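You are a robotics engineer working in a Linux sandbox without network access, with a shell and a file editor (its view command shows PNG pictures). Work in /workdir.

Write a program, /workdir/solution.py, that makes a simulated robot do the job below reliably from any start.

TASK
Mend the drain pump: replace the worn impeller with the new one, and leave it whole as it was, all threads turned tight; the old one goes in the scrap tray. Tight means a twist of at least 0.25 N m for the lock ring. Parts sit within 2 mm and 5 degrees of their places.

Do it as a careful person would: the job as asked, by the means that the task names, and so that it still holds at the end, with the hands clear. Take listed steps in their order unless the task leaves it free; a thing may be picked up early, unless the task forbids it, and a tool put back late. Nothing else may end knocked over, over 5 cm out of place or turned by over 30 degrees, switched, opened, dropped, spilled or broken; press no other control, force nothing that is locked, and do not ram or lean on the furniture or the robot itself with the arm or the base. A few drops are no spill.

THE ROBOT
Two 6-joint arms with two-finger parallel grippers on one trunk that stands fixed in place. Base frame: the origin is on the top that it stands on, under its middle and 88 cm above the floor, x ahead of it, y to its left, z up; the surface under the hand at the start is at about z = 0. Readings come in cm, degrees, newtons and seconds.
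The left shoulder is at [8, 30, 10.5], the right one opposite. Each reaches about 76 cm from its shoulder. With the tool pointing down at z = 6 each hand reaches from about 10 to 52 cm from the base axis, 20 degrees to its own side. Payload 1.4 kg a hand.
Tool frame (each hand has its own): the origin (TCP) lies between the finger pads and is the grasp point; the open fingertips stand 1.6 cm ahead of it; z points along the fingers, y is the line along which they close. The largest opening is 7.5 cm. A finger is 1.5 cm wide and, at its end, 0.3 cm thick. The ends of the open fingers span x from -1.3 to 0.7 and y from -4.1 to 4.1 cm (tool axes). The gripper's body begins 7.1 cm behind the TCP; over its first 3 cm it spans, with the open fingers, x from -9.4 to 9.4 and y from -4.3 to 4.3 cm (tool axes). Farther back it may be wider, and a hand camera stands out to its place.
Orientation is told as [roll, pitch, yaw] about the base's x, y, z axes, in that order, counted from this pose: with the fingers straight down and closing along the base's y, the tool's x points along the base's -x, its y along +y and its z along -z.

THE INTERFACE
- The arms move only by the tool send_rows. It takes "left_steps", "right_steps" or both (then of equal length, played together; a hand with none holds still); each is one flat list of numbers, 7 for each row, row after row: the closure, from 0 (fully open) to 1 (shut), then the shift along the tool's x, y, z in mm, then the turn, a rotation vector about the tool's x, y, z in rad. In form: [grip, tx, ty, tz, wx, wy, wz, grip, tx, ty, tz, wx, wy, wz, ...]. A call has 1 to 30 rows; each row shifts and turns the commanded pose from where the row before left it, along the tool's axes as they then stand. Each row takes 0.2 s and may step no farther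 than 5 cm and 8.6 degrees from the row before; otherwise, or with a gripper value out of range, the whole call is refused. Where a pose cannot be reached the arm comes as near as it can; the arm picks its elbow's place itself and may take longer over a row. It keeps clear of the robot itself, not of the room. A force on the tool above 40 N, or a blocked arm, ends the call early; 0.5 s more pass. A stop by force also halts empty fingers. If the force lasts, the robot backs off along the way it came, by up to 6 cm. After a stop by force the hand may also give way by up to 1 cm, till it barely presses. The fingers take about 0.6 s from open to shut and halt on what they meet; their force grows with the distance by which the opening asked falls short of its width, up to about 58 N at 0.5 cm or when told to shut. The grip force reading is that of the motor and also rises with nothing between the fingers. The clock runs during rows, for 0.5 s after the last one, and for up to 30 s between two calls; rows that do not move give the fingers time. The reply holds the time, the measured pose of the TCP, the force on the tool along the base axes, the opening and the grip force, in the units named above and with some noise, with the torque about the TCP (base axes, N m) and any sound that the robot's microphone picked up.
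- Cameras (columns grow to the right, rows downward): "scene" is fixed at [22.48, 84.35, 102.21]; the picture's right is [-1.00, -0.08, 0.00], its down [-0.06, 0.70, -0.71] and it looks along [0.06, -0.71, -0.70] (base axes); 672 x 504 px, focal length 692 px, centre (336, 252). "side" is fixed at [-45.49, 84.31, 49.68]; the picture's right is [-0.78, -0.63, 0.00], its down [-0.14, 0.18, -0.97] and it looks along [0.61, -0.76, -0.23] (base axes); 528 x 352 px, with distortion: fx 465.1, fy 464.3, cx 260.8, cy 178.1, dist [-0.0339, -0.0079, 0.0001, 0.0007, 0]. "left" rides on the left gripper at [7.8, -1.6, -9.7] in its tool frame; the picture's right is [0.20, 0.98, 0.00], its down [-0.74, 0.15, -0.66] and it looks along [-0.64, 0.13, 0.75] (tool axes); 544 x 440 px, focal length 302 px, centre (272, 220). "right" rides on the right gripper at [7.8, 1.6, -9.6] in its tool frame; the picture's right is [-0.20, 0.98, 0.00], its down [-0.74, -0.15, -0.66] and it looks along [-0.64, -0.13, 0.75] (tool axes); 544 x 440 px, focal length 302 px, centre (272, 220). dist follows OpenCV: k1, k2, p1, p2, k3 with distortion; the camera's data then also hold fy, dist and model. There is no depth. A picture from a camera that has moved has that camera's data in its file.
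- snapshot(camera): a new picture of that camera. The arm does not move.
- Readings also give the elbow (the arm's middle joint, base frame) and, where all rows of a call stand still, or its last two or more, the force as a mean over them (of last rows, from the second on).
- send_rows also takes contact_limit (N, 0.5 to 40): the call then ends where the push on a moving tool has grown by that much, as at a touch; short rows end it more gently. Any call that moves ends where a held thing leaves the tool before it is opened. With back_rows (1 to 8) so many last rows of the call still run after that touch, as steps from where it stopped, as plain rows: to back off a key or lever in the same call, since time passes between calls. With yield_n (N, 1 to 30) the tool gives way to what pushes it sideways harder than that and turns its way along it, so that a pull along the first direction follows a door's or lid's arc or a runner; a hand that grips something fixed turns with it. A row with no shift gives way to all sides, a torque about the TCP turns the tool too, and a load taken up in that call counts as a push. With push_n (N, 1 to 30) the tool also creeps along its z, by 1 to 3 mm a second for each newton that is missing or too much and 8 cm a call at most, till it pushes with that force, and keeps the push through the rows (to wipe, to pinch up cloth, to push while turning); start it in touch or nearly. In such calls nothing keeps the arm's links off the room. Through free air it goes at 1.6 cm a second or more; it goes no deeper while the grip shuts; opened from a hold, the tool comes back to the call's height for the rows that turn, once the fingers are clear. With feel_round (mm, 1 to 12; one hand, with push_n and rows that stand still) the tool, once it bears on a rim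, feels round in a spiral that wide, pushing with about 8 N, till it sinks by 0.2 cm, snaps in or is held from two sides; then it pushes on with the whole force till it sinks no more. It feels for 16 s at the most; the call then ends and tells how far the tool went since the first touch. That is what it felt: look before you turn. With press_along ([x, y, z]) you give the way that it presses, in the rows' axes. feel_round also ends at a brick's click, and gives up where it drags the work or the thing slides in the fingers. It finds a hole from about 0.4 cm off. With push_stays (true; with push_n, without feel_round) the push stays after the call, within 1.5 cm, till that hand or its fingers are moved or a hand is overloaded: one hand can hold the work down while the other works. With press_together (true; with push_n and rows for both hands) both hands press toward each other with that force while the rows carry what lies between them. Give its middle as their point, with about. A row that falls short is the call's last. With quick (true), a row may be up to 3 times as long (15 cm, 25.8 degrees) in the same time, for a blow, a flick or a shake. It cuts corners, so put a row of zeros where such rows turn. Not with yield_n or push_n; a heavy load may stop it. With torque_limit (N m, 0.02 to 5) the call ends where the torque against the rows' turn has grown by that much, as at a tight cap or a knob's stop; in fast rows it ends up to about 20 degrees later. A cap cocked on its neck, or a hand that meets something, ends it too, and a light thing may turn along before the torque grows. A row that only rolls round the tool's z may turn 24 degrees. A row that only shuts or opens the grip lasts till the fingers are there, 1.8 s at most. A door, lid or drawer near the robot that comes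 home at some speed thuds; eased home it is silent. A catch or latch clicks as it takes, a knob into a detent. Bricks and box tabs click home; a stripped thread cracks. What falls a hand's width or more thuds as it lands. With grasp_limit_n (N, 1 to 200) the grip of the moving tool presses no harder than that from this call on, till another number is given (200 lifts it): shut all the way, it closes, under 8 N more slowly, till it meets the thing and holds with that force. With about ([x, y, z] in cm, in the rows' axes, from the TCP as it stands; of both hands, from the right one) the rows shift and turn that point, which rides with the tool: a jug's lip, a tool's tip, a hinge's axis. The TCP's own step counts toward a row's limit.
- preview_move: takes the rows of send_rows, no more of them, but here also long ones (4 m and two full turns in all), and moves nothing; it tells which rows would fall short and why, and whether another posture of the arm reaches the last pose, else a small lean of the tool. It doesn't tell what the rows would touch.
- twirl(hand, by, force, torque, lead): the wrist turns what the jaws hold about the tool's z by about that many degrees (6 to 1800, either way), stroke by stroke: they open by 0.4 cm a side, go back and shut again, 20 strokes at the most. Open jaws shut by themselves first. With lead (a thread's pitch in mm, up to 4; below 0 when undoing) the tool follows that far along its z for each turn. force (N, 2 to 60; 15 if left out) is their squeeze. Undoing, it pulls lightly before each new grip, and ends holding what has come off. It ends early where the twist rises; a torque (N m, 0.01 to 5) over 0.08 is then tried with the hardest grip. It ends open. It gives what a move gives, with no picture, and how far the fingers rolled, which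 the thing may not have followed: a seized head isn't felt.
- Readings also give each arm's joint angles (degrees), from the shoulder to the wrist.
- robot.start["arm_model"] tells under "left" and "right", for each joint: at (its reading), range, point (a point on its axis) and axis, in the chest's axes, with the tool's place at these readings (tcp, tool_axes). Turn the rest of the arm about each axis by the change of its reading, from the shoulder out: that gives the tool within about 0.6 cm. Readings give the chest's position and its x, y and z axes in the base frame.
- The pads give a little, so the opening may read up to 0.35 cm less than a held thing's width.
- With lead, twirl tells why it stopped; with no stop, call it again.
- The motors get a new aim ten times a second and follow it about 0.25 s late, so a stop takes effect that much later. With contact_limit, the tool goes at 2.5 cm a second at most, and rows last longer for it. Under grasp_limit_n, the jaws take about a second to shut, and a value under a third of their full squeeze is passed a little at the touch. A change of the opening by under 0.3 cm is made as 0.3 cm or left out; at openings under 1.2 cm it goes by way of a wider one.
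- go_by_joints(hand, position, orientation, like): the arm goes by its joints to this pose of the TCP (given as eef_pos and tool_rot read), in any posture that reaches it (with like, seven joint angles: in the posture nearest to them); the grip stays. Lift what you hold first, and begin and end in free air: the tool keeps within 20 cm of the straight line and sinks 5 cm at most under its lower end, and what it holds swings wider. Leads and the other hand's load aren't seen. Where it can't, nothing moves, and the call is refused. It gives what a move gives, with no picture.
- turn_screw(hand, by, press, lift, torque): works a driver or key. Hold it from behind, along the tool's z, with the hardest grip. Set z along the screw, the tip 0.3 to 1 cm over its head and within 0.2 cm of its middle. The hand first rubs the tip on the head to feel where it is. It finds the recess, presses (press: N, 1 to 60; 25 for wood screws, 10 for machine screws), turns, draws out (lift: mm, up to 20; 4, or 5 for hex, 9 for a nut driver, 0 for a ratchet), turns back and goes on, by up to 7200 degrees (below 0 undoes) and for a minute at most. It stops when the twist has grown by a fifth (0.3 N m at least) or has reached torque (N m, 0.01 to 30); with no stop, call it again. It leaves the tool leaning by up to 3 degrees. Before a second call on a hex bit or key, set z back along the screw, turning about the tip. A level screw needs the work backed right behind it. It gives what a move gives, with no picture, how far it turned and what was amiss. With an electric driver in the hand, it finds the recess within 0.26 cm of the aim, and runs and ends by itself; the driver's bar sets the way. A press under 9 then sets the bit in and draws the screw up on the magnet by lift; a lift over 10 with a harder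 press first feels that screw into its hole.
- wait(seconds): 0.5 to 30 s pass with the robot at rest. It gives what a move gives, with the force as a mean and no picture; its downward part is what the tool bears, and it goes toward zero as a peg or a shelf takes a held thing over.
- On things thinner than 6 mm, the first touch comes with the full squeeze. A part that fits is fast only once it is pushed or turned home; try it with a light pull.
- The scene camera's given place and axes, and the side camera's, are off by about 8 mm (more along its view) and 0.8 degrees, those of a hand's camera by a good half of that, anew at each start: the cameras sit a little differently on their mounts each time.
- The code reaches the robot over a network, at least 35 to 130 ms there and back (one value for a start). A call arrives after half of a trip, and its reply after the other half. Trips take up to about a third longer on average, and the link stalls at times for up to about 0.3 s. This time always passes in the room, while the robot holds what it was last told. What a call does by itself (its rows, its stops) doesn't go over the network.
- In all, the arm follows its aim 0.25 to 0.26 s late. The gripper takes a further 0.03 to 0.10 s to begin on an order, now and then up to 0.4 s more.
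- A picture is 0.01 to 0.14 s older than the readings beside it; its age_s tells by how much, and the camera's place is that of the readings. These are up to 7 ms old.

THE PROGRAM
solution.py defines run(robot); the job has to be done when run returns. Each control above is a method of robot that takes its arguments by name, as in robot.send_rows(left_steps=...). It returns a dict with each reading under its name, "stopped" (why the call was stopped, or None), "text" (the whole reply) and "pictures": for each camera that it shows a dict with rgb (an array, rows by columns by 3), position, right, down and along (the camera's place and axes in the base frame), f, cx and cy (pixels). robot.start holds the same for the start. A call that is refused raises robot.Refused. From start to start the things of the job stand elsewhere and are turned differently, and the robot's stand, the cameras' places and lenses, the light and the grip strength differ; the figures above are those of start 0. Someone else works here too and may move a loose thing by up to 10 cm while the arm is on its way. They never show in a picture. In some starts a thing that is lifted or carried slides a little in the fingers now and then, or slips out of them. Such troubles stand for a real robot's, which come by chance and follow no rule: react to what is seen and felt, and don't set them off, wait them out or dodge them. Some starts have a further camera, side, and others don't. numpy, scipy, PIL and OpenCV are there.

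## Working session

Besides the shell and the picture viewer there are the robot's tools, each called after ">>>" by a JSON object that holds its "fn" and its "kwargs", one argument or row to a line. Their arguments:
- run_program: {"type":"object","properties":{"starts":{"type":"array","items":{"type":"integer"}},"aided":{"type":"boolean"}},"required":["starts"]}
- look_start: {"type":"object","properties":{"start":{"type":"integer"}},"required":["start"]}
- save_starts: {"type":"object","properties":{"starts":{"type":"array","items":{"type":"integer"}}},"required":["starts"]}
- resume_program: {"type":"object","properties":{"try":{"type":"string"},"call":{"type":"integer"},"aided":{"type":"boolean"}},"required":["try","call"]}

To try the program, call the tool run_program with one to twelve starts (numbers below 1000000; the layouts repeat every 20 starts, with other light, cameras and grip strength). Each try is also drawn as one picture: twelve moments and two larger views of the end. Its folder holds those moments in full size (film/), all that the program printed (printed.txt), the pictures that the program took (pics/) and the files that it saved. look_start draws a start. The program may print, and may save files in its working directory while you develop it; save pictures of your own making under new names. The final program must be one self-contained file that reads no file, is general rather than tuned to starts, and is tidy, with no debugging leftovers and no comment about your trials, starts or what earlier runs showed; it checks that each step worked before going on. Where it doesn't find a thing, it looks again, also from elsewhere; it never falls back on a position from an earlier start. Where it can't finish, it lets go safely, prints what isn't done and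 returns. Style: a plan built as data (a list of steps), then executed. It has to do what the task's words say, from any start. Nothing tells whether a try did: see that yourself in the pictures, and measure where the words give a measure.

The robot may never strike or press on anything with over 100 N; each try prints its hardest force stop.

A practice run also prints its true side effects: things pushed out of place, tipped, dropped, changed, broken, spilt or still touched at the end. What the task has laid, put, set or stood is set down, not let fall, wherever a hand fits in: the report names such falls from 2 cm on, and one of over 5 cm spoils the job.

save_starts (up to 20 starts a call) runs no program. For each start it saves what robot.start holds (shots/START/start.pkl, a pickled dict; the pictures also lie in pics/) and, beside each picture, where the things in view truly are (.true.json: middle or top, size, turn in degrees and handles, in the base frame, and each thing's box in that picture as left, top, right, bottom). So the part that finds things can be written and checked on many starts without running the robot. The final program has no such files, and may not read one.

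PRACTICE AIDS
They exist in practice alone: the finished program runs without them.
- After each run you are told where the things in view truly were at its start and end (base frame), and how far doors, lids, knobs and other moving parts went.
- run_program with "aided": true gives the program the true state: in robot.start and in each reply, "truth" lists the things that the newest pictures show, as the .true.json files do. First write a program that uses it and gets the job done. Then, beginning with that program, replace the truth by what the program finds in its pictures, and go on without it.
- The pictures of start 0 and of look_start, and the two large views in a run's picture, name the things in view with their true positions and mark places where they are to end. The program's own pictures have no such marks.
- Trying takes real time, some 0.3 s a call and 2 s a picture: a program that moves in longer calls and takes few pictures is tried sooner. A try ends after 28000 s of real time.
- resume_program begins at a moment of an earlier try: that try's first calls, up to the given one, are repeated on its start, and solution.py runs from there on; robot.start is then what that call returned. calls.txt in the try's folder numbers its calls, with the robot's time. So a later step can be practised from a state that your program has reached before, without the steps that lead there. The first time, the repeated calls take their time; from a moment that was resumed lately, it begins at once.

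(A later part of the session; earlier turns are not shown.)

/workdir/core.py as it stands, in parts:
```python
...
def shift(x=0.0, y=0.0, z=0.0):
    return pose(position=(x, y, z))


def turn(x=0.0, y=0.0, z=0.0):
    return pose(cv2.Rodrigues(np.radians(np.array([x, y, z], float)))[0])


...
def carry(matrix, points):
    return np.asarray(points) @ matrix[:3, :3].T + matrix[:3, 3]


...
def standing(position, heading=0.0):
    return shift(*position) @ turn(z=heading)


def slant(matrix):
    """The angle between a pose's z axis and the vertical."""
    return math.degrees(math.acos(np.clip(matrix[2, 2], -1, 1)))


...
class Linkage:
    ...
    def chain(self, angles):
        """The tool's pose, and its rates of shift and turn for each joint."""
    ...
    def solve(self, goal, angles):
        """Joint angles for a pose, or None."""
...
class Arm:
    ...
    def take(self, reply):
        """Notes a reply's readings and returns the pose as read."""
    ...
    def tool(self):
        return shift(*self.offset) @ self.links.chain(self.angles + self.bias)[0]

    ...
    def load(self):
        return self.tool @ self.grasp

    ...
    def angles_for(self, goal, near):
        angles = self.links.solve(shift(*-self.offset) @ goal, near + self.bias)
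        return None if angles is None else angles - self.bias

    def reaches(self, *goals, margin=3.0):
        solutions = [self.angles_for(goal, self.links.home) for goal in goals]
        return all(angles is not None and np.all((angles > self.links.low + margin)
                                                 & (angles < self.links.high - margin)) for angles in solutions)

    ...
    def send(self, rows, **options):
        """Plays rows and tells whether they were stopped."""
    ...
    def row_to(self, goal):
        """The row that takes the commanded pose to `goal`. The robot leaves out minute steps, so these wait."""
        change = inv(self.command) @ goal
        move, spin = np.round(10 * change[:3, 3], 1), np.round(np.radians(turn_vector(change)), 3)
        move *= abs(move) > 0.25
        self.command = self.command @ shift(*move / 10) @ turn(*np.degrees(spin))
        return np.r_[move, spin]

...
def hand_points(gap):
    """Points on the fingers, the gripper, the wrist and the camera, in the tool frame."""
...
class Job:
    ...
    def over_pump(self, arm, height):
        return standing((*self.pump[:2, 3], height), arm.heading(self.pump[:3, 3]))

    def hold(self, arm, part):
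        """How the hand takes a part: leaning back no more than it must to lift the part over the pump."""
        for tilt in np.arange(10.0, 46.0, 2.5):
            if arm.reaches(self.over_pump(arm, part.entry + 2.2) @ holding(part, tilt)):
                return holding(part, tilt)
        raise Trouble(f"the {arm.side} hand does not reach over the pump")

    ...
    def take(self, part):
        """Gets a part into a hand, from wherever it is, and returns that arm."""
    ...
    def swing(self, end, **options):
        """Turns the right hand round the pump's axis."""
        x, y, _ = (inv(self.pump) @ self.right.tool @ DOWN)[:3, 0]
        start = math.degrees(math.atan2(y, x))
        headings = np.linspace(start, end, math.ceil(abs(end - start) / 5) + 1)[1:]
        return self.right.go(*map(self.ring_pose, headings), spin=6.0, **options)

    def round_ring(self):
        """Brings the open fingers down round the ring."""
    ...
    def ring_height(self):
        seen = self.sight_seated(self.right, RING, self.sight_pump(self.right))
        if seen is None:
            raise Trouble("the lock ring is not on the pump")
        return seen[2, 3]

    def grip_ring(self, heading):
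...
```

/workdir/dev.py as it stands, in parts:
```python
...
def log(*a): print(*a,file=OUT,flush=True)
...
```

```bash
cd /workdir; for r in 024_start3 025_start3 026_start1 026_start9; do echo "== $r"; awk '/^== 1[12] put the lock ring on|^#/{print}' runs/$r/log.txt | awk '/put the lock ring on/{f=1} f||FILENAME~/025/' | grep -oE '^#[0-9]+|R\[[^]]*\]y-?[0-9]+t[0-9]+|C\[[^]]*\]y-?[0-9]+t[0-9]+|T\[[0-9]{2}[^]]*\]y-?[0-9]+t[0-9]+' | awk '/^#/{n=$0;next}{printf "%s %s; ", n,$0}' | sed 's/, / /g' | cut -c1-1100; echo; done;  head -12 runs/025_start3/log.txt | cut -c1-220; grep -E 'g5\.[0-9]+/' runs/024_start3/log.txt | tail -12 | cut -c1-250
```

```text
== 024_start3
#247 R[28.5 -21.9 1.9]y-74t0; #249 R[28.8 -21.8 3.0]y-74t1; #250 R[31.9 -5.1 17.8]y-50t0; #252 R[31.8 -5.2 17.0]y-50t0; #254 R[31.9 -5.1 16.6]y-50t1; #256 R[32.0 -5.1 16.3]y-50t1; #258 T[32.0 -4.9 11.6]y-87t0; #258 C[32.1 -4.9 13.0]y-57t0; #258 R[32.0 -5.0 11.7]y-57t2; #261 R[32.0 -5.0 11.6]y-57t0; #274 C[32.0 -4.9 13.0]y-57t0; #274 R[32.0 -5.0 11.5]y-167t0; #280 R[32.0 -5.0 11.4]y84t0; #286 R[32.0 -5.0 11.3]y-25t0; #292 R[32.0 -5.0 11.2]y-134t0; #298 R[32.0 -5.0 11.1]y117t0; #304 R[32.0 -5.0 11.1]y8t0; #310 C[32.0 -4.9 13.0]y-58t0; #310 R[32.0 -5.0 11.0]y-65t0; 

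== 025_start3

== 026_start1
#279 R[27.5 -27.4 1.9]y-71t0; #280 R[27.7 -27.4 3.1]y-71t1; #281 R[31.9 -10.3 18.0]y-43t0; #283 R[32.0 -10.0 16.8]y-43t4; #285 R[32.0 -10.1 16.7]y-43t3; #287 R[32.0 -10.1 16.2]y-43t2; #289 T[32.0 -10.1 11.6]y-90t0; #289 C[31.9 -10.1 13.0]y-89t0; #289 R[32.0 -10.0 11.6]y-42t0; #305 R[32.0 -10.0 11.6]y-43t0; #306 R[32.0 -10.0 11.5]y-152t0; #314 R[32.0 -10.0 11.4]y99t0; #322 T[32.0 -10.0 11.6]y-90t0; #322 R[32.0 -10.0 11.3]y-10t0; #330 C[32.0 -10.1 13.0]y-89t0; #330 R[32.0 -10.0 11.2]y-119t0; #338 R[32.0 -10.0 11.1]y133t0; #346 R[32.0 -10.0 11.1]y25t0; #354 R[32.0 -10.0 11.0]y-61t0; #357 C[32.0 -10.1 13.0]y-90t0; #357 R[32.0 -10.0 11.0]y-62t0; #359 C[31.9 -10.1 13.0]y-91t0; #359 R[32.0 -10.0 11.0]y-63t0; #360 T[32.0 -10.0 11.6]y-91t0; #360 C[31.9 -10.0 13.0]y-92t0; #360 R[32.0 -10.0 11.0]y-64t0; #361 C[31.9 -10.0 13.0]y-93t0; #361 R[32.0 -10.0 11.0]y-65t0; #362 T[32.0 -10.0 11.6]y-92t0; #362 C[31.9 -10.0 13.0]y-94t0; #362 R[32.0 -10.0 11.0]y-66t0; #363 T[31.9 -10.0 11.6]y-92t0; #363 C[31.9 -10.1 13.0]y-95t0; #363 R[31.9 -10.0 11.0]y-67t0; #364 T[31.9 -10.0 11.6]y-93t0; #364 C[31.9 -10.1

== 026_start9
#289 R[20.8 -20.4 1.9]y-116t0; #290 R[21.1 -20.2 3.3]y-116t1; #291 R[27.1 -5.1 18.1]y-42t1; #293 R[27.0 -5.1 17.0]y-42t1; #295 R[26.9 -4.9 16.6]y-42t1; #297 R[26.8 -5.0 16.5]y-42t0; #299 T[27.0 -5.0 11.6]y-120t0; #299 C[27.0 -5.0 13.0]y-87t0; #299 R[27.0 -5.0 11.7]y-43t0; #302 R[27.0 -5.0 11.6]y-43t0; #316 T[26.9 -5.0 11.6]y-120t0; #316 R[27.0 -5.0 11.5]y-151t0; #317 R[27.0 -5.0 11.5]y-152t0; #318 R[27.0 -5.0 11.5]y-151t0; #324 R[27.0 -5.0 11.4]y100t0; #332 R[27.0 -5.0 11.3]y-9t0; #340 R[27.0 -5.0 11.2]y-118t0; #348 R[27.0 -5.0 11.1]y133t0; #356 R[27.0 -5.0 11.1]y24t0; #364 R[27.0 -5.0 11.0]y-57t0; #368 C[27.0 -5.0 13.0]y-88t0; #368 R[27.0 -5.0 11.0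]y-58t0; #369 T[26.9 -5.0 11.6]y-121t0; #369 C[27.0 -5.0 13.0]y-89t0; #369 R[27.0 -5.0 11.0]y-59t0; #370 C[27.0 -5.0 13.0]y-90t0; #370 R[27.0 -5.0 11.0]y-60t0; #371 C[26.9 -5.0 13.0]y-91t0; #371 R[27.0 -5.0 11.0]y-61t0; #372 C[27.0 -5.0 13.0]y-91t0; #372 R[27.0 -5.0 11.0]y-62t0; #373 T[26.9 -5.0 11.6]y-122t0; #373 C[27.0 -5.0 13.0]y-92t0; #373 R[27.0 -5.0 11.0]y-63t0; #374 C[26.9 -5.0 13.0]y-93t0; #374 R[27.0 -5.0 11.0]y-64t0; #375 T[26.9 

#310 t489 r swing/go n13 p[31.95, -5.77, 12.1] F[-2.9, -3.3, 0.3] T[-0.07, 0.3, 0.08] g5.8/32.8 T[32.0, -4.9, 11.6]y-87t0 C[32.0, -4.9, 13.0]y-57t0 N[32.0, -5.0, 10.3]y-54t0 R[32.0, -5.0, 11.0]y-46t0 W[39.3, -25.5, 3.1]y
#311 t491 r  n3 p[31.93, -5.67, 12.07] F[-4.7, -4.9, -0.3] T[0.01, 0.04, 0.06] g5.8/33.1 R[32.0, -5.0, 11.0]y-50t0 
   h 88 j7 -37.5 lag [-0.39  0.25 -0.55 -1.71 -0.63  0.28]
#312 t492 r  n3 p[31.92, -5.69, 12.1] F[-2.0, -2.4, -1.0] T[-0.14, 0.24, 0.12] g5.8/32.8 R[32.0, -5.0, 11.0]y-54t0 
   h 84 j7 -34.4 lag [-0.37 -0.91  0.22 -1.21 -0.5   0.78]
#313 t493 r  n3 p[31.95, -5.66, 12.09] F[-4.9, -4.3, -0.5] T[-0.02, -0.04, 0.17] g5.8/33.0 C[32.0, -4.9, 13.0]y-58t0 R[32.0, -5.0, 11.0]y-58t0 
   h 80 j7 -30.9 lag [-0.41  0.41 -0.79 -0.98 -0.29  0.95]
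#314 t494 r  n3 p[31.94, -5.63, 12.12] F[-3.3, -3.5, -2.4] T[-0.12, 0.07, 0.37] g5.8/33.8 T[32.0, -4.9, 11.6]y-88t0 R[32.0, -5.0, 11.0]y-60t0 
   h 76 j7 -28.2 lag [-0.52 -0.29 -0.67 -1.57 -0.49  1.86]
#315 t495 r  n3 p[31.96, -5.63, 12.11] F[-4.2, -4.7, -1.0] T[-0.03, 0.14, 0.58] g5.8/33.0 R[32.0, -5.0, 11.0]y-63t0 
   h 72 j7 -26.1 lag [-0.68  0.16 -0.94 -1.51 -0.18  3.39]
#316 t496 r  n3 p[31.95, -5.62, 12.14] F[-1.5, -3.4, -1.0] T[0.05, 0.18, 0.68] g5.8/33.8 R[32.0, -5.0, 11.0]y-64t0 
#279 t405 r grip n3 p[31.91, -5.9, 12.48] F[1.4, 3.2, 1.3] T[-0.06, 0.06, -0.01] g5.78/31.0  
#280 t411 r stroke/swing/go n24 p[32.02, -5.59, 12.74] F[1.6, 0.7, -0.6] T[0.19, -0.05, 0.08] g5.8/31.6 R[32.0, -5.0, 11.4]y84t0 
#285 t421 r grip n3 p[31.96, -5.88, 12.4] F[3.1, 1.3, 1.5] T[0.04, 0.02, -0.08] g5.8/31.2  
#286 t427 r stroke/swing/go n24 p[31.88, -5.66, 12.66] F[-0.7, 0.0, 0.7] T[0.14, -0.03, 0.07] g5.8/31.3 R[32.0, -5.0, 11.3]y-25t0 
#291 t437 r grip n3 p[31.91, -5.9, 12.22] F[1.5, 0.9, -0.1] T[0.02, -0.01, -0.13] g5.74/32.2  
#292 t444 r stroke/swing/go n24 p[31.97, -5.63, 12.5] F[1.1, 1.3, -0.1] T[0.14, -0.14, 0.06] g5.74/31.9 R[32.0, -5.0, 11.2]y-134t0 
#297 t454 r grip n3 p[31.91, -5.88, 12.17] F[4.4, 4.2, 1.9] T[-0.35, 0.32, -0.01] g5.74/31.8  
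#298 t460 r stroke/swing/go n24 p[31.99, -5.59, 12.44] F[1.3, 1.7, 0.1] T[0.12, -0.08, 0.09] g5.76/31.7 R[32.0, -5.0, 11.1]y117t0 
#303 t470 r grip n3 p[31.9, -5.89, 12.06] F[1.1, 2.0, 1.0] T[-0.09, 0.06, -0.09] g5.81/31.7  
#304 t476 r stroke/swing/go n24 p[32.03, -5.58, 12.31] F[-0.6, 0.1, 0.4] T[0.15, -0.02, 0.07] g5.81/31.9 R[32.0, -5.0, 11.1]y8t0 
#309 t486 r grip n3 p[31.96, -5.88, 11.96] F[-0.9, -1.5, 1.8] T[0.0, 0.05, 0.06] g5.8/32.8  
#310 t491 r stroke/swing/go n24 p[31.89, -5.6, 12.2] F[-0.5, -0.2, -1.0] T[-0.03, -0.2, -0.25] g5.8/33.1 C[32.0, -4.9, 13.0]y-58t0 R[32.0, -5.0, 11.0]y-65t0 stopped in row 17 : the torque grew by the amount asked; RESET
```

```bash
cd /workdir; cat solution.py; cat > x2.py <<'E'
import math
arm=job.right;arm.command=arm.take(px.start);job.stack[c.RING]=c.RING.seat;arm.opening=0.;arm.squeeze=45
log([t for t in px.start['truth'] if t['name'] in('lock ring','inlet cover','coin trap','new impeller')])
base=arm.tool.copy()
def at(d):
    ax=c.shift(*base[:3,3]);return ax@c.turn(z=d)@np.linalg.inv(ax)@base
def step(d):
    q=arm.angles_for(at(d),arm.angles)
    arm.send([arm.row_to(arm.links.chain(q)[0])]+[np.zeros(6)]*3)
    lag=arm.links.solve(arm.command,arm.angles)-arm.angles
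    log('   d',d,'lag',lag)
d=0
for k in range(26):
    d-=2;step(d)
    if arm.torque[2]>1.0: break
for k in range(20):
    d+=2;step(d)
E
echo '{"ckpt":"026_start1/ck13_294.pkl","call":354,"script":"x2.py"}' > devcfg.json; sed -n 352,357p runs/026_start1/calls.txt | cut -c1-150
```

```text
import sys;sys.path.insert(0,'/workdir')
for m in('dev','core'): sys.modules.pop(m,None)
from dev import run
352 566.2 s send_rows
353 568.0 s send_rows
354 574.4 s send_rows
355 575.9 s send_rows
356 577.3 s send_rows
357 578.8 s send_rows
```

>>> {"fn": "resume_program", "kwargs": {
  "try": "026_start1",
  "call": 354,
  "aided": true
}}

```text
start 1: the program ran to its end; ended at 626 s after 36 calls; force stops 0; side effects: dp ring is still touched; picture: runs/027_start1/film.png
truly, at the start (base frame, cm): coin trap middle [32.0, -10.0, 11.6], turned -90.0 degrees; inlet cover middle [32.0, -10.0, 13.0], turned -90.0 degrees; new impeller middle [34.3, 9.6, 2.7], turned -76.0 degrees; lock ring middle [32.0, -10.0, 11.0], turned -90.0 degrees; scrap top [39.0, -30.0, 1.3], turned -90.0 degrees; scrap tray middle [39.0, -30.0, 2.0], turned -90.0 degrees; wringer crank middle [34.5, 42.0, 14.5], turned to 0.0 degrees (shut 0.0, open 360.0); wringer top roller middle [33.0, 42.0, 19.9], turned to -0.0 degrees (shut 0.0, open 360.0); scrubbing brush middle [55.0, -40.0, 2.0], turned -165.0 degrees; drain pump middle [32.0, -10.0, 5.9], turned -90.0 degrees; pump board middle [33.0, -10.0, 1.0], turned -90.0 degrees; crank washer crank middle [25.0, -46.0, 21.9], turned to -0.0 degrees (shut 0.0, open 360.0); pump leaflet middle [57.0, -10.0, 14.3], turned -90.0 degrees; soap bar middle [58.0, -54.0, 1.7], turned -110.0 degrees; crank washer middle [25.0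, -67.2, 12.0], turned 90.0 degrees
truly, at the end (base frame, cm): coin trap middle [32.0, -10.0, 11.6], turned -91.0 degrees; inlet cover middle [32.0, -10.1, 13.0], turned -91.0 degrees; new impeller middle [32.0, -10.0, 10.3], turned -128.0 degrees; lock ring middle [32.0, -10.0, 11.0], turned -56.0 degrees; worn impeller middle [39.5, -30.0, 3.1], turned -127.0 degrees; drain pump middle [32.0, -10.0, 5.9], turned -90.0 degrees; pump board middle [33.0, -10.0, 1.0], turned -90.0 degrees; wringer top roller middle [33.0, 42.0, 19.9], turned to -0.0 degrees (shut 0.0, open 360.0); wringer crank middle [34.5, 42.0, 14.5], turned to 0.0 degrees (shut 0.0, open 360.0); scrap tray middle [39.0, -30.0, 2.0], turned -90.0 degrees; pump leaflet middle [57.0, -10.0, 14.3], turned -90.0 degrees; crank washer crank middle [25.0, -46.0, 21.9], turned to -0.0 degrees (shut 0.0, open 360.0); scrubbing brush middle [55.0, -40.0, 2.0], turned -165.0 degrees
truly, parts that move: wringer crank turns from 0 (shut) to 360 (open) degrees: 0 at the start, 0 to 0 on the way, 0 at the end; wringer top roller turns from 0 (shut) to 360 (open) degrees: -0 at the start, -0 to -0 on the way, -0 at the end; crank washer crank turns from 0 (shut) to 360 (open) degrees: -0 at the start, -0 to -0 on the way, -0 at the end
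done 390 259s
```

```bash
cd /workdir; cat runs/027_start1/log.txt | sed -E 's/, / /g; s/ t[0-9]+ r  n[0-9]+//' | awk '/^#/{printf "\n%s",$0;next}{printf " | %s",$0}' | sed -E 's/ +/ /g; s/\[3[12]\.[0-9] -10\.[0-9] 1[0-9]\.[0-9]\]//g' | cut -c1-700
```

```text
 | [{'name': 'coin trap' 'centre':  'size': [4.7 4.7 2.7] 'yaw': -90.0 'tilt': 0 'foot_top_z': [10.3 12.9]} {'name': 'inlet cover' 'centre':  'size': [4.7 4.7 3.6] 'yaw': -89.0 'tilt': 0 'foot_top_z': [11.2 14.8]} {'name': 'new impeller' 'centre':  'size': [3.4 3.4 3.5] 'yaw': -128.0 'tilt': 0 'foot_top_z': [8.5 12.0]} {'name': 'lock ring' 'centre':  'size': [5.9 5.9 2.0] 'yaw': -61.0 'tilt': 0 'foot_top_z': [10.0 12.0]}]
#355 p[31.63 -9.18 12.19] F[1.4 0.4 1.3] T[0.04 0.25 0.03] g5.79/41.9 Ty-90t0 Cy-89t0 Ny-128t0 Ry-61t0 P[32.0 -10.0 5.9]y-90t0 S[39.0 -30.0 2.0]y-90t0 | d -2 lag [-0.15 0.18 -0.2 0.12 0.02 1.75]
#356 p[31.65 -9.21 12.19] F[2.3 0.5 0.9] T[0.04 0.27 0.19] g5.79/41.5 | d -4 lag [-0.31 0.28 -0.33 0.17 -0.01 3.3 ]
#357 p[31.63 -9.26 12.18] F[0.7 0.0 0.6] T[0.0 0.3 0.33] g5.79/41.4 Cy-90t0 Ry-62t0 | d -6 lag [-0.45 0.44 -0.57 0.23 0.03 4.47]
#358 p[31.62 -9.27 12.18] F[-0.3 -0.4 -1.3] T[0.02 0.3 0.36] g5.79/41.1 Cy-91t0 Ry-64t0 | d -8 lag [-0.45 0.57 -0.73 0.38 0.02 4.47]
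#359 p[31.62 -9.27 12.18] F[-0.3 -0.9 -0.4] T[0.01 0.27 0.41] g5.79/41.4 Ty-91t0 Cy-92t0 Ry-66t0 | d -10 lag [-0.49 0.56 -0.72 0.38 0.05 4.88]
#360 p[31.63 -9.27 12.19] F[0.4 -0.7 0.0] T[0.02 0.3 0.49] g5.79/41.8 Cy-93t0 Ry-67t0 | d -12 lag [-0.52 0.59 -0.72 0.42 0.04 5.16]
#361 p[31.63 -9.28 12.19] F[-0.9 -0.7 0.3] T[0.09 0.29 0.47] g5.79/42.3 Ty-92t0 Cy-94t0 Ry-69t0 | d -14 lag [-0.59 0.72 -0.87 0.58 0.03 5.31]
#362 p[31.63 -9.28 12.19] F[0.0 -0.8 0.2] T[0.04 0.26 0.54] g5.79/41.8 Cy-95t0 Ry-71t0 | d -16 lag [-0.6 0.71 -0.86 0.58 0.1 5.61]
#363 p[31.61 -9.31 12.18] F[-1.6 -1.5 0.9] T[0.03 0.17 0.59] g5.79/41.6 Ty-93t0 Cy-97t0 Ry-72t0 | d -18 lag [-0.68 0.72 -0.89 0.56 -0.04 5.83]
#364 p[31.63 -9.33 12.18] F[-0.8 -1.7 -0.1] T[0.1 0.21 0.67] g5.79/41.8 Ty-94t0 Cy-98t0 Ry-74t0 | d -20 lag [-0.7 0.71 -0.88 0.58 -0.05 6.32]
#365 p[31.64 -9.34 12.18] F[-1.3 -2.0 0.8] T[0.04 0.16 0.72] g5.79/42.1 Cy-99t0 Ry-75t0 | d -22 lag [-0.79 0.71 -0.94 0.68 -0.07 6.65]
#366 p[31.64 -9.34 12.18] F[-0.8 -1.1 0.5] T[0.04 0.11 0.8] g5.79/41.9 Ty-95t0 Cy-101t0 Ry-77t0 | d -24 lag [-0.84 0.73 -0.96 0.67 -0.08 7. ]
#367 p[31.66 -9.33 12.18] F[-1.1 -0.6 -0.4] T[-0.05 0.03 0.83] g5.79/42.3 Ty-96t0 Cy-102t0 Ry-78t0 | d -26 lag [-0.88 0.66 -0.87 0.67 -0.05 7.47]
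#368 p[31.63 -9.35 12.18] F[-3.2 -1.5 -1.4] T[0.06 -0.04 0.9] g5.79/41.6 Cy-103t0 Ny-129t0 Ry-80t0 | d -28 lag [-0.99 0.64 -0.83 0.6 -0.07 7.81]
#369 p[31.67 -9.33 12.19] F[-1.0 -0.1 -0.3] T[-0.1 -0.03 0.98] g5.79/41.3 Ty-97t0 Cy-105t0 Ry-81t0 | d -30 lag [-0.98 0.54 -0.67 0.58 0.01 8.14]
#370 p[31.65 -9.35 12.19] F[-1.4 -2.6 -0.3] T[0.18 0.04 1.07] g5.79/41.3 Ty-98t0 Cy-106t0 Ry-83t0 | d -32 lag [-1.08 0.5 -0.61 0.52 -0.11 8.54]
#371 p[31.65 -9.34 12.19] F[-1.3 -2.0 -0.6] T[0.14 -0.01 0.66] g5.79/41.3 Cy-107t0 Ry-84t0 | d -30 lag [-0.78 0.56 -0.71 0.57 -0.14 6.04]
#372 p[31.64 -9.33 12.19] F[-2.1 -1.8 0.2] T[-0.01 -0.11 0.4] g5.79/40.9 | d -28 lag [-0.5 0.52 -0.67 0.48 -0.04 4.12]
#373 p[31.63 -9.33 12.19] F[-3.7 -2.3 -0.3] T[0.08 -0.1 0.12] g5.79/41.6 | d -26 lag [-0.27 0.56 -0.75 0.5 -0.02 2.39]
#374 p[31.62 -9.28 12.19] F[-2.4 -1.1 0.0] T[-0.12 -0.11 -0.07] g5.79/41.7 Cy-108t0 | d -24 lag [-0.09 0.62 -0.83 0.61 0.06 0.77]
#375 p[31.56 -9.21 12.2] F[-3.1 -1.6 1.0] T[-0.09 -0.18 -0.21] g5.79/41.6 Cy-107t0 | d -22 lag [-0.03 0.59 -0.77 0.53 -0.01 -0.78]
#376 p[31.55 -9.21 12.2] F[-4.8 0.1 0.0] T[-0.32 -0.35 -0.37] g5.79/41.4 Ry-83t0 | d -20 lag [ 0.17 0.59 -0.78 0.53 0.03 -2.19]
#377 p[31.52 -9.18 12.2] F[-3.8 0.2 0.2] T[-0.26 -0.39 -0.58] g5.78/41.2 Cy-106t0 | d -18 lag [ 0.27 0.56 -0.75 0.5 0.09 -3.29]
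#378 p[31.52 -9.15 12.19] F[-2.8 -0.7 -0.1] T[-0.06 -0.15 -0.65] g5.78/41.2 Ty-97t0 Cy-105t0 Ry-82t0 | d -16 lag [ 0.33 0.55 -0.76 0.58 -0.03 -4.14]
#379 p[31.52 -9.14 12.19] F[-2.8 0.6 0.7] T[-0.13 -0.2 -0.82] g5.78/41.3 Cy-104t0 Ry-81t0 | d -14 lag [ 0.43 0.47 -0.66 0.51 0.08 -4.55]
#380 p[31.51 -9.16 12.19] F[-2.5 0.6 0.2] T[-0.1 -0.27 -0.77] g5.78/41.5 Ty-96t0 Cy-103t0 Ry-79t0 | d -12 lag [ 0.46 0.43 -0.61 0.45 0.13 -4.53]
#381 p[31.51 -9.16 12.19] F[-2.1 1.4 0.6] T[-0.14 -0.26 -0.74] g5.78/41.6 Ty-95t0 Cy-101t0 Ry-77t0 | d -10 lag [ 0.45 0.4 -0.57 0.43 0.2 -4.15]
#382 p[31.51 -9.16 12.19] F[-2.3 0.6 -0.3] T[-0.06 -0.22 -0.64] g5.78/41.9 Cy-100t0 Ny-128t0 Ry-74t0 | d -8 lag [ 0.45 0.32 -0.39 0.27 0.21 -3.8 ]
#383 p[31.52 -9.17 12.19] F[-1.3 -0.3 0.5] T[-0.05 -0.21 -0.56] g5.78/40.9 Ty-94t0 Cy-98t0 Ry-72t0 | d -6 lag [ 0.42 0.25 -0.3 0.18 0.3 -3.04]
#384 p[31.52 -9.16 12.19] F[-1.6 0.8 0.7] T[-0.05 -0.3 -0.42] g5.79/41.7 Ty-93t0 Cy-97t0 Ry-69t0 | d -4 lag [ 0.3 0.1 -0.12 0. 0.26 -2.38]
#385 p[31.54 -9.13 12.21] F[0.0 2.1 1.3] T[-0.13 -0.38 -0.39] g5.79/41.5 Cy-96t0 Ry-67t0 | d -2 lag [ 0.36 0.04 0.02 -0.01 0.31 -2.42]
#386 p[31.55 -9.13 12.22] F[0.7 2.1 2.2] T[-0.11 -0.34 -0.37] g5.79/41.8 Ty-92t0 Cy-95t0 Ry-65t0 | d 0 lag [ 0.34 -0.08 0.21 -0.13 0.37 -2.06]
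#387 p[31.55 -9.13 12.21] F[-0.7 1.1 1.6] T[-0.08 -0.42 -0.33] g5.79/42.0 Cy-94t0 Ry-62t0 | d 2 lag [ 0.24 -0.27 0.42 -0.35 0.27 -1.76]
#388 p[31.55 -9.13 12.21] F[-0.8 1.3 2.1] T[-0.03 -0.49 -0.32] g5.79/41.7 Ty-91t0 Cy-93t0 Ry-60t0 | d 4 lag [ 0.28 -0.42 0.61 -0.51 0.26 -1.73]
#389 p[31.55 -9.13 12.21] F[-1.2 1.3 1.1] T[-0.04 -0.49 -0.27] g5.79/41.0 Cy-92t0 Ry-58t0 | d 6 lag [ 0.27 -0.54 0.76 -0.65 0.26 -1.65]
#390 p[31.56 -9.12 12.21] F[-0.3 3.3 3.3] T[-0.09 -0.43 -0.28] g5.79/41.6 Cy-91t0 Ry-56t0 | d 8 lag [ 0.19 -0.64 0.88 -0.75 0.16 -1.43]
```

```bash
cd /workdir; cat > x3.py <<'E'
import math
arm=job.right
job.round_ring();job.swing(90);job.ring_height();job.grip_ring(90)
base=arm.tool.copy()
def at(d):
    ax=c.shift(*base[:3,3]);return ax@c.turn(z=d)@np.linalg.inv(ax)@base
def step(d):
    q=arm.angles_for(at(d),arm.angles)
    arm.send([arm.row_to(arm.links.chain(q)[0])]+[np.zeros(6)]*3)
    lag=arm.links.solve(arm.command,arm.angles)-arm.angles
    log('   d',d,'lag',lag[5].round(1))
d=0
for k in range(20):
    d+=2;step(d)
for k in range(40):
    d-=2;step(d)
    if arm.torque[2]>1.0: break
E
echo '{"ckpt":"026_start1/ck04_13.pkl","call":13,"script":"x3.py"}' > devcfg.json
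```

```text
(no output)
```

>>> {"fn": "resume_program", "kwargs": {
  "try": "026_start1",
  "call": 13,
  "aided": true
}}

```text
start 1: the program ran to its end; ended at 110 s after 61 calls; force stops 0; side effects: dp ring is still touched; picture: runs/028_start1/film.png
truly, at the start (base frame, cm): coin trap middle [32.0, -10.0, 11.6], turned -90.0 degrees; inlet cover middle [32.0, -10.0, 13.0], turned -90.0 degrees; new impeller middle [34.3, 9.6, 2.7], turned -76.0 degrees; lock ring middle [32.0, -10.0, 11.0], turned -90.0 degrees; scrap top [39.0, -30.0, 1.3], turned -90.0 degrees; scrap tray middle [39.0, -30.0, 2.0], turned -90.0 degrees; wringer crank middle [34.5, 42.0, 14.5], turned to 0.0 degrees (shut 0.0, open 360.0); wringer top roller middle [33.0, 42.0, 19.9], turned to -0.0 degrees (shut 0.0, open 360.0); scrubbing brush middle [55.0, -40.0, 2.0], turned -165.0 degrees; drain pump middle [32.0, -10.0, 5.9], turned -90.0 degrees; pump board middle [33.0, -10.0, 1.0], turned -90.0 degrees; crank washer crank middle [25.0, -46.0, 21.9], turned to -0.0 degrees (shut 0.0, open 360.0); pump leaflet middle [57.0, -10.0, 14.3], turned -90.0 degrees; soap bar middle [58.0, -54.0, 1.7], turned -110.0 degrees; crank washer middle [25.0, -67.2, 12.0], turned 90.0 degrees
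truly, at the end (base frame, cm): coin trap middle [32.0, -10.0, 11.6], turned -92.0 degrees; inlet cover middle [32.0, -10.0, 13.0], turned -93.0 degrees; new impeller middle [34.3, 9.6, 2.7], turned -76.0 degrees; lock ring middle [32.0, -10.0, 11.0], turned -98.0 degrees; scrap top [39.0, -30.0, 1.3], turned -90.0 degrees; drain pump middle [32.0, -10.0, 5.9], turned -90.0 degrees; pump board middle [33.0, -10.0, 1.0], turned -90.0 degrees; wringer top roller middle [33.0, 42.0, 19.9], turned to -0.0 degrees (shut 0.0, open 360.0); wringer crank middle [34.5, 42.0, 14.5], turned to 0.0 degrees (shut 0.0, open 360.0); scrap tray middle [39.0, -30.0, 2.0], turned -90.0 degrees; pump leaflet middle [57.0, -10.0, 14.3], turned -90.0 degrees; crank washer crank middle [25.0, -46.0, 21.9], turned to -0.0 degrees (shut 0.0, open 360.0); scrubbing brush middle [55.0, -40.0, 2.0], turned -165.0 degrees
truly, parts that move: wringer crank turns from 0 (shut) to 360 (open) degrees: 0 at the start, 0 to 0 on the way, 0 at the end; wringer top roller turns from 0 (shut) to 360 (open) degrees: -0 at the start, -0 to -0 on the way, -0 at the end; crank washer crank turns from 0 (shut) to 360 (open) degrees: -0 at the start, -0 to -0 on the way, -0 at the end
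done 74 302s
```

```bash
cd /workdir; cat runs/028_start1/log.txt | tail -n +18| sed -E 's/, / /g; s/ t[0-9]+ r  n[0-9]+//; s/p\[[^]]*\] F\[[^]]*\]//; s/T\[[-0-9.]+ [-0-9.]+ ([-0-9.]+)\] g[0-9.\/]+/Tz \1/' | awk '/^#/{printf "\n%s",$0;next}{printf " | %s",$0}' | sed -E 's/ +/ /g; s/\[3[12]\.[0-9] -10\.[0-9] 1[0-9]\.[0-9]\]//g' | cut -c1-100 | paste - - 
```

```text
	#26 Tz -0.11 | d 2 lag -1.6
#27 Tz -0.3 | d 4 lag -3.2	#28 Tz -0.25 Cy-89t0 Ry-88t0 | d 6 lag -3.2
#29 Tz -0.22 Ry-85t0 | d 8 lag -2.8	#30 Tz -0.13 Ty-89t0 Ry-83t0 | d 10 lag -2.7
#31 Tz -0.15 Ry-80t0 | d 12 lag -1.9	#32 Tz -0.07 Ry-78t0 | d 14 lag -1.7
#33 Tz -0.09 Ry-76t0 | d 16 lag -1.9	#34 Tz -0.14 Ry-74t0 | d 18 lag -1.6
#35 Tz -0.11 Ry-72t0 | d 20 lag -1.8	#36 Tz -0.1 Ry-70t0 | d 22 lag -1.9
#37 Tz -0.08 Ry-68t0 | d 24 lag -1.6	#38 Tz -0.12 Ry-66t0 | d 26 lag -1.8
#39 Tz -0.1 Ry-65t0 | d 28 lag -2.7	#40 Tz -0.09 Ry-62t0 | d 30 lag -1.5
#41 Tz -0.09 Ry-60t0 | d 32 lag -2.0	#42 Tz -0.11 Ry-57t0 | d 34 lag -1.3
#43 Tz -0.08 | d 36 lag -2.7	#44 Tz -0.08 Ry-54t0 | d 38 lag -2.0
#45 Tz -0.12 Ry-52t0 | d 40 lag -2.0	#46 Tz 0.02 | d 38 lag -0.2
#47 Tz 0.1 | d 36 lag 1.4	#48 Tz 0.1 Ry-54t0 | d 34 lag 2.1
#49 Tz 0.1 Ry-56t0 | d 32 lag 1.8	#50 Tz 0.12 Ry-57t0 | d 30 lag 2.2
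#51 Tz 0.08 Ry-59t0 | d 28 lag 2.6	#52 Tz 0.09 Ry-62t0 | d 26 lag 1.8
#53 Tz 0.1 Ry-64t0 | d 24 lag 1.5	#54 Tz 0.1 Ry-66t0 | d 22 lag 2.1
#55 Tz 0.1 Ry-68t0 | d 20 lag 1.9	#56 Tz 0.1 Ry-70t0 | d 18 lag 1.6
#57 Tz 0.1 Ry-72t0 | d 16 lag 1.9	#58 Tz 0.08 Ry-74t0 | d 14 lag 1.8
#59 Tz 0.12 Ry-76t0 | d 12 lag 1.8	#60 Tz 0.13 Ry-77t0 | d 10 lag 2.2
#61 Tz 0.13 Ry-80t0 | d 8 lag 2.0	#62 Tz 0.16 Ry-81t0 | d 6 lag 2.3
#63 Tz 0.17 Ty-90t0 Ry-83t0 | d 4 lag 2.3	#64 Tz 0.18 Ry-85t0 | d 2 lag 2.8
#65 Tz 0.22 Cy-90t0 Ry-87t0 | d 0 lag 2.1	#66 Tz 0.24 Ry-88t0 | d -2 lag 3.1
#67 Tz 0.32 Ry-90t0 | d -4 lag 3.4	#68 Tz 0.46 Cy-91t0 Ry-92t0 | d -6 lag 3.6
#69 Tz 0.56 Ry-93t0 | d -8 lag 4.2	#70 Tz 0.67 Ty-91t0 Ry-94t0 | d -10 lag 4.5
#71 Tz 0.78 Cy-92t0 Ry-95t0 | d -12 lag 5.4	#72 Tz 0.9 Ry-96t0 | d -14 lag 6.0
#73 Tz 1.0 Ry-97t0 | d -16 lag 6.7	#74 Tz 1.11 Ty-92t0 Cy-93t0 Ry-98t0 | d -18 lag 7.5
```

```bash
cd /workdir; for r in 026_start1 026_start9 026_start0 026_start5; do echo "== $r"; awk '/^== 4/{f=1}/^== 5/{f=0}f' runs/$r/log.txt | grep -oE '^#[0-9]+|R\[[^]]*\]y-?[0-9]+t[0-9]+|C\[[^]]*\]y-?[0-9]+t[0-9]+' | awk '/^#/{n=$0;next}{printf "%s %s; ", n,$0}' | sed 's/, / /g' | cut -c1-600; echo; done; grep -E 'lower_onto|sight_seated|let_go' runs/026_start1/log.txt | awk '{n=substr($1,2)+0} n>225&&n<295||/seated/' | sed -E 's/, / /g' | cut -c1-210 | tail -42
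```

```text
== 026_start1
#26 R[32.0 -10.0 11.1]y19t0; #34 R[32.0 -10.0 11.2]y129t0; #42 R[32.0 -10.0 11.3]y-122t0; #50 R[32.0 -10.0 11.4]y-12t0; #58 R[32.0 -10.0 11.4]y97t0; #66 R[32.0 -10.0 11.5]y-153t0; #74 R[32.0 -10.0 11.6]y-43t1; #76 R[32.0 -10.0 11.6]y-44t0; 

== 026_start9
#22 R[27.0 -5.0 11.1]y20t0; #30 R[27.0 -5.0 11.2]y130t0; #38 R[27.0 -5.0 11.3]y-120t0; #39 R[27.0 -5.0 11.3]y-119t0; #46 R[27.0 -5.0 11.4]y-10t0; #54 R[27.0 -5.0 11.4]y99t0; #61 R[27.0 -5.0 11.5]y99t0; #62 R[27.0 -5.0 11.5]y-151t0; #70 R[27.0 -5.0 11.6]y-42t0; #71 R[27.0 -5.0 11.6]y-41t0; 

== 026_start0
#22 R[32.0 -10.0 11.1]y18t0; #30 R[32.0 -10.0 11.2]y128t0; #38 R[32.0 -10.0 11.3]y-123t0; #46 R[32.0 -10.0 11.4]y-15t0; #54 R[32.0 -10.0 11.4]y94t0; #62 R[32.0 -10.0 11.5]y-157t0; #70 R[32.0 -10.0 11.6]y-48t0; 

== 026_start5
#22 R[32.0 -5.0 11.1]y20t0; #30 R[32.0 -5.0 11.2]y131t0; #32 R[32.0 -5.0 11.2]y130t0; #38 R[32.0 -5.0 11.3]y-121t0; #46 R[32.0 -5.0 11.4]y-12t0; #48 R[32.0 -5.0 11.4]y-11t0; #54 R[32.0 -5.0 11.4]y98t0; #62 R[32.0 -5.0 11.5]y-153t0; #70 R[32.0 -5.1 11.6]y-43t1; #72 R[32.0 -5.1 11.6]y-43t0; 

       sight_seated [ 0.05  0.02 10.06] ax[0.2 0.1]
       sight_seated [ 0.04  0.02 10.15] ax[0.4 0.3]
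       sight_seated [ 0.06  0.02 10.24] ax[0.1 0.5]
       sight_seated [ 0.04  0.02 10.34] ax[0.4 0.2]
       sight_seated [ 0.06  0.02 10.42] ax[0.1 0.5]
       sight_seated [ 0.08  0.05 10.48] ax[-0.1  0.3]
       sight_seated [0.02 0.03 8.64] ax[ 0.1 -0.1]
#227 t357 r lower_onto_pump/bring/go n4 p[31.66 -9.2 14.89] F[-0.2 1.0 0.9] T[-0.07 0.0 -0.07] g2.3/31.1 T[31.9 -10.0 13.2]y-91t0 
#229 t358 r lower_onto_pump/bring/go n4 p[31.65 -9.23 14.49] F[0.0 0.6 2.1] T[-0.02 0.02 -0.09] g2.3/32.1 T[31.9 -10.0 12.8]y-91t1 
#231 t360 r lower_onto_pump/bring/go n4 p[31.69 -9.24 14.33] F[0.7 0.8 1.4] T[0.01 0.09 -0.03] g2.3/31.4 T[31.9 -10.0 12.6]y-91t1 
#233 t362 r lower_onto_pump/bring/go n4 p[31.75 -9.16 14.33] F[3.6 1.4 1.5] T[0.02 0.06 0.05] g2.3/31.7 T[32.0 -10.0 12.6]y-91t0 
#235 t364 r lower_onto_pump/bring/go n8 p[31.67 -9.18 13.38] F[3.4 2.5 3.7] T[-0.05 0.0 0.05] g2.3/30.9 T[32.0 -10.0 11.6]y-91t0 
#237 t365 r lower_onto_pump/let_go/relax n1 p[31.71 -9.23 13.36] F[0.4 -0.3 -0.1] T[-0.06 -0.01 -0.01] g2.3/31.8  
#239 t368 r lower_onto_pump/let_go/go n4 p[31.68 -9.27 16.15] F[-2.4 -1.7 -2.2] T[0.05 -0.02 0.0] g4.19/0.1  
       sight_seated [ 0.   -0.01 10.27] ax[0.4 0.1]
#256 t387 r lower_onto_pump/travel/go n16 p[31.79 -9.29 18.08] F[2.4 3.5 2.3] T[-0.03 0.03 -0.03] g3.1/25.5 C[32.0 -10.1 16.5]y-90t0 
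#258 t389 r lower_onto_pump/bring/go n4 p[31.69 -9.27 17.45] F[2.6 2.7 2.1] T[-0.07 0.03 -0.08] g3.1/26.0 C[31.9 -10.1 15.8]y-90t1 
#260 t391 r lower_onto_pump/bring/go n4 p[31.63 -9.18 17.11] F[3.2 1.1 2.2] T[-0.02 0.02 -0.06] g3.1/25.7 C[31.9 -10.1 15.5]y-90t0 
#262 t392 r lower_onto_pump/bring/go n4 p[31.63 -9.2 16.81] F[2.9 1.6 1.6] T[-0.04 0.05 0.02] g3.1/26.2 C[31.9 -10.1 15.2]y-90t0 
#264 t396 r lower_onto_pump/bring/go n12 p[31.65 -9.16 14.62] F[3.0 1.4 2.4] T[-0.03 0.08 0.02] g3.1/25.8 T[31.9 -10.1 11.6]y-91t0 C[31.9 -10.1 13.0]y-90t0 
#266 t397 r lower_onto_pump/let_go/relax n1 p[31.67 -9.19 14.59] F[0.3 0.9 0.2] T[0.02 0.02 0.01] g3.1/25.9  
#268 t400 r lower_onto_pump/let_go/go n5 p[31.67 -9.22 18.44] F[-3.1 -3.3 -2.6] T[0.09 -0.05 0.0] g5.01/0.0  
       sight_seated [-0.02 -0.   11.2 ] ax[0.4 0. ]
#281 t417 r lower_onto_pump/travel/go n18 p[31.58 -9.41 19.38] F[-2.6 -1.0 -2.7] T[0.03 -0.06 -0.04] g5.79/26.5 R[31.9 -10.3 18.0]y-43t0 
#283 t419 r lower_onto_pump/bring/go n4 p[31.8 -9.32 18.37] F[1.7 2.7 2.7] T[-0.08 0.02 -0.03] g5.79/26.6 R[32.0 -10.0 16.8]y-43t4 
#285 t421 r lower_onto_pump/bring/go n4 p[31.8 -9.34 18.14] F[-3.3 -2.0 -2.1] T[0.02 -0.03 -0.02] g5.79/26.0 R[32.0 -10.1 16.7]y-43t3 
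#287 t422 r lower_onto_pump/bring/go n4 p[31.76 -9.32 17.66] F[0.7 -0.1 1.3] T[-0.03 0.05 -0.06] g5.79/26.1 R[32.0 -10.1 16.2]y-43t2 
#289 t428 r lower_onto_pump/bring/go n23 p[31.74 -9.21 13.16] F[2.5 1.5 4.0] T[-0.07 0.11 0.0] g5.78/30.9 T[32.0 -10.1 11.6]y-90t0 C[31.9 -10.1 13.0]y-89t0 R[32.0 -10.0 11.6]y-42t0 
#291 t429 r lower_onto_pump/let_go/relax n1 p[31.73 -9.19 13.16] F[0.7 -0.5 0.9] T[-0.06 0.09 0.01] g5.78/31.4  
#293 t432 r lower_onto_pump/let_go/go n7 p[31.75 -9.21 19.53] F[-2.5 -1.4 -3.4] T[0.03 -0.07 -0.01] g7.47/0.0  
       sight_seated [ 0.02  0.03 10.57] ax[-0.4  0.4]
       sight_seated [-0.01  0.07 10.5 ] ax[0.5 0.5]
       sight_seated [-0.01  0.08 10.4 ] ax[0.3 0.5]
       sight_seated [-0.02  0.07 10.32] ax[0.6 0.6]
       sight_seated [-0.01  0.07 10.22] ax[0.3 0.5]
       sight_seated [-0.02  0.07 10.13] ax[0.6 0.2]
       sight_seated [-0.    0.06 10.05] ax[0.1 0.7]
       sight_seated [-0.01  0.07  9.95] ax[0.2 0.6]
       sight_seated [0.   0.04 9.93] ax[0.1 0.9]
       sight_seated [-0.02  0.06  9.9 ] ax[0.4 0.2]
       sight_seated [-0.01  0.05  9.9 ] ax[-0.   0.6]
       sight_seated [0.02 0.03 9.94] ax[0.4 1. ]
```

```bash
cd /workdir
python3 sf.py 026_start9 197 229 026_start1 200 --cols 3 --crop 170,100,390,300 --sc 2.4
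```

```text
197 [('plate', 173, 0.97), ('white', 15, 0.33)]
229 [('plate', 187, 0.95), ('white', 20, 0.45)]
200 [('plate', 157, 0.98), ('white', 21, 0.45)]
```

View /workdir/v/a.png

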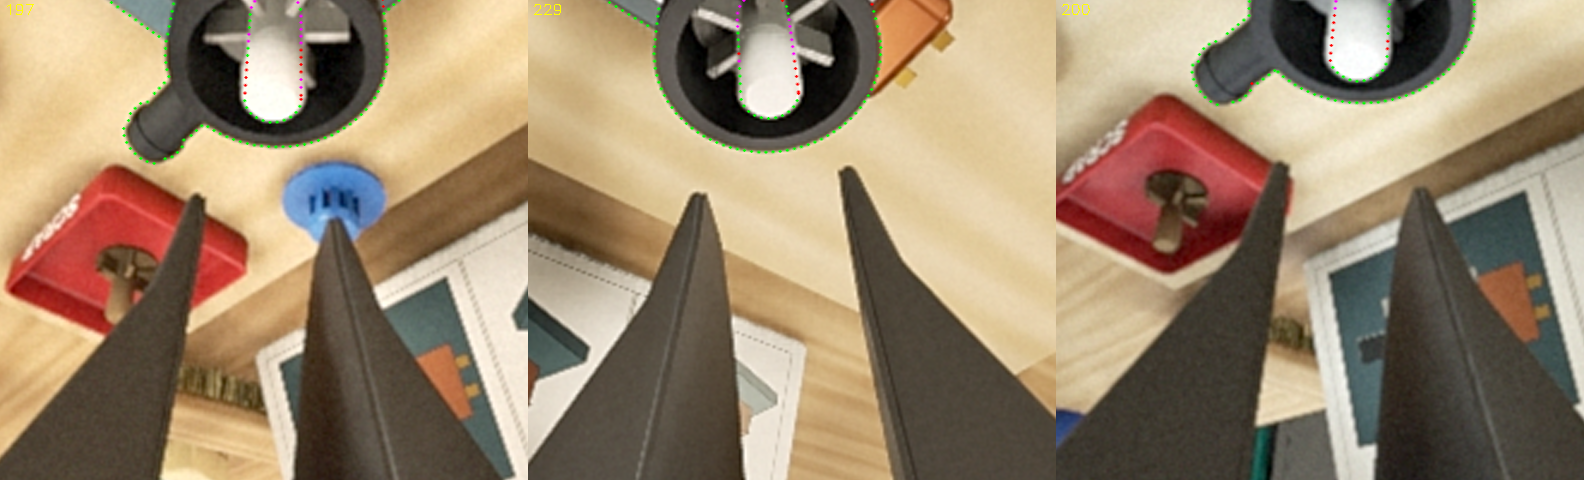

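```bash
cd /workdir; cat > t10.py <<'E'
import pickle,numpy as np,core as c
from scipy.spatial.distance import cdist
np.set_printoptions(precision=1,suppress=True,linewidth=200)
class R: start=pickle.load(open('shots/0/start.pkl','rb'))
job=c.Job(R)
def cloud(arm,T,gap):
    q=arm.angles_for(T,arm.links.home)
    frame=np.eye(4);P=[]
    for axis,point,angle in zip(arm.links.axes,arm.links.points,q-arm.links.home):
        P.append(c.carry(frame,point));rot=c.turn(*axis*angle)[:3,:3];frame=frame@c.pose(rot,point-rot@point)
    s=np.linspace(0,1,8)[:,None]
    links=np.vstack([P[1]+s*(P[2]-P[1]),P[2]+s*(P[3]-P[2]),P[3]+s*(P[5]-P[3])])
    H=c.carry(T,c.hand_points(gap))
    return np.vstack([links,H]),np.r_[np.full(len(links),4.5),np.zeros(len(H))],q
def dist(a,b): return (cdist(a[0],b[0])-a[1][:,None]-b[1]).min()
def pose(arm,h,r,z,t): return c.standing((*arm.base,z),arm.inward*h)@c.shift(x=r)@c.turn(y=-t)@c.DOWN
work=[]
for px,py in((32,-10),(32,-5),(27,-5)):
    job.pump=c.standing((px,py,0),0)
    for part in(c.NEW,c.COVER,c.RING):
        try: hold=job.hold(job.left,part)
        except Exception as e: print(px,py,part.name,e);continue
        print(px,py,part.name,'tilt',c.slant(hold@c.DOWN))
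        for z in(part.seat,part.entry+2): work.append(cloud(job.left,job.over_pump(job.left,z)@hold,2))
for h,r,z,t in((18,22,19.75,15),(8,22,19.75,15),(8,22,22,25),(8,20,20,15),(8,19,18,10),(8,18,16,0),(8,20,24,20),(5,20,20,15),(8,18,20,10),(8,17,20,5)):
    T=pose(job.right,h,r,z,t)
    a=cloud(job.right,T,7.5)
    cam=c.carry(T,[[9,0,-10]])[0]
    print((h,r,z,t),job.right.reaches(T),a[2],'min to left',round(min(dist(a,w) for w in work),1),'ymin',(a[0][:,1]-a[1]).min().round(1),'ymax',(a[0][:,1]+a[1]).max().round(1),'cam',cam)
E
python3 t10.py
```

```text
32 -10 new impeller tilt 19.999999999999993
32 -10 inlet cover tilt 22.500000000000004
32 -10 lock ring tilt 25.000000000000004
32 -5 new impeller tilt 14.999999999999996
32 -5 inlet cover tilt 17.5
32 -5 lock ring tilt 19.999999999999993
27 -5 new impeller tilt 12.500000000000002
27 -5 inlet cover tilt 14.999999999999996
27 -5 lock ring tilt 17.5
(18, 22, 19.75, 15) True [ 18.  -13.   98.5  79.5  90.    0. ] min to left 0.2 ymin -35.7 ymax -14.7 cam [ 16.2 -26.7  27.1]
(8, 22, 19.75, 15) True [  8.  -13.   98.5  79.5  90.    0. ] min to left 0.6 ymin -35.0 ymax -19.5 cam [ 16.6 -28.5  27.1]
(8, 22, 22, 25) True [  8.  -20.3  99.7  75.6  90.    0. ] min to left 1.2 ymin -35.5 ymax -19.7 cam [ 15.5 -28.7  27.3]
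(8, 20, 20, 15) True [  8.  -16.9 100.7  81.2  90.    0. ] min to left 1.8 ymin -35.3 ymax -19.8 cam [ 14.6 -28.8  27.3]
(8, 19, 18, 10) True [  8.  -15.8 104.5  81.3  90.    0. ] min to left 1.8 ymin -35.2 ymax -19.8 cam [ 14.3 -28.8  26.3]
(8, 18, 16, 0) True [  8.  -10.  105.6  84.3  90.    0. ] min to left 1.8 ymin -34.9 ymax -19.8 cam [ 14.9 -28.7  26. ]
(8, 20, 24, 20) False [  8.  -17.7  91.8  85.8  90.    0. ] min to left 2.2 ymin -35.3 ymax -19.9 cam [ 14.  -28.9  30.3]
(5, 20, 20, 15) True [  5.  -16.9 100.7  81.2  90.    0. ] min to left 2.1 ymin -35.0 ymax -21.2 cam [ 14.7 -29.2  27.3]
(8, 18, 20, 10) False [  8.  -16.6 100.3  86.3  90.    0. ] min to left 2.4 ymin -35.3 ymax -20.0 cam [ 13.3 -29.   28.3]
(8, 17, 20, 5) False [  8.  -14.3  99.   90.4  90.    0. ] min to left 2.4 ymin -35.1 ymax -20.0 cam [ 13.1 -29.   29.2]
```

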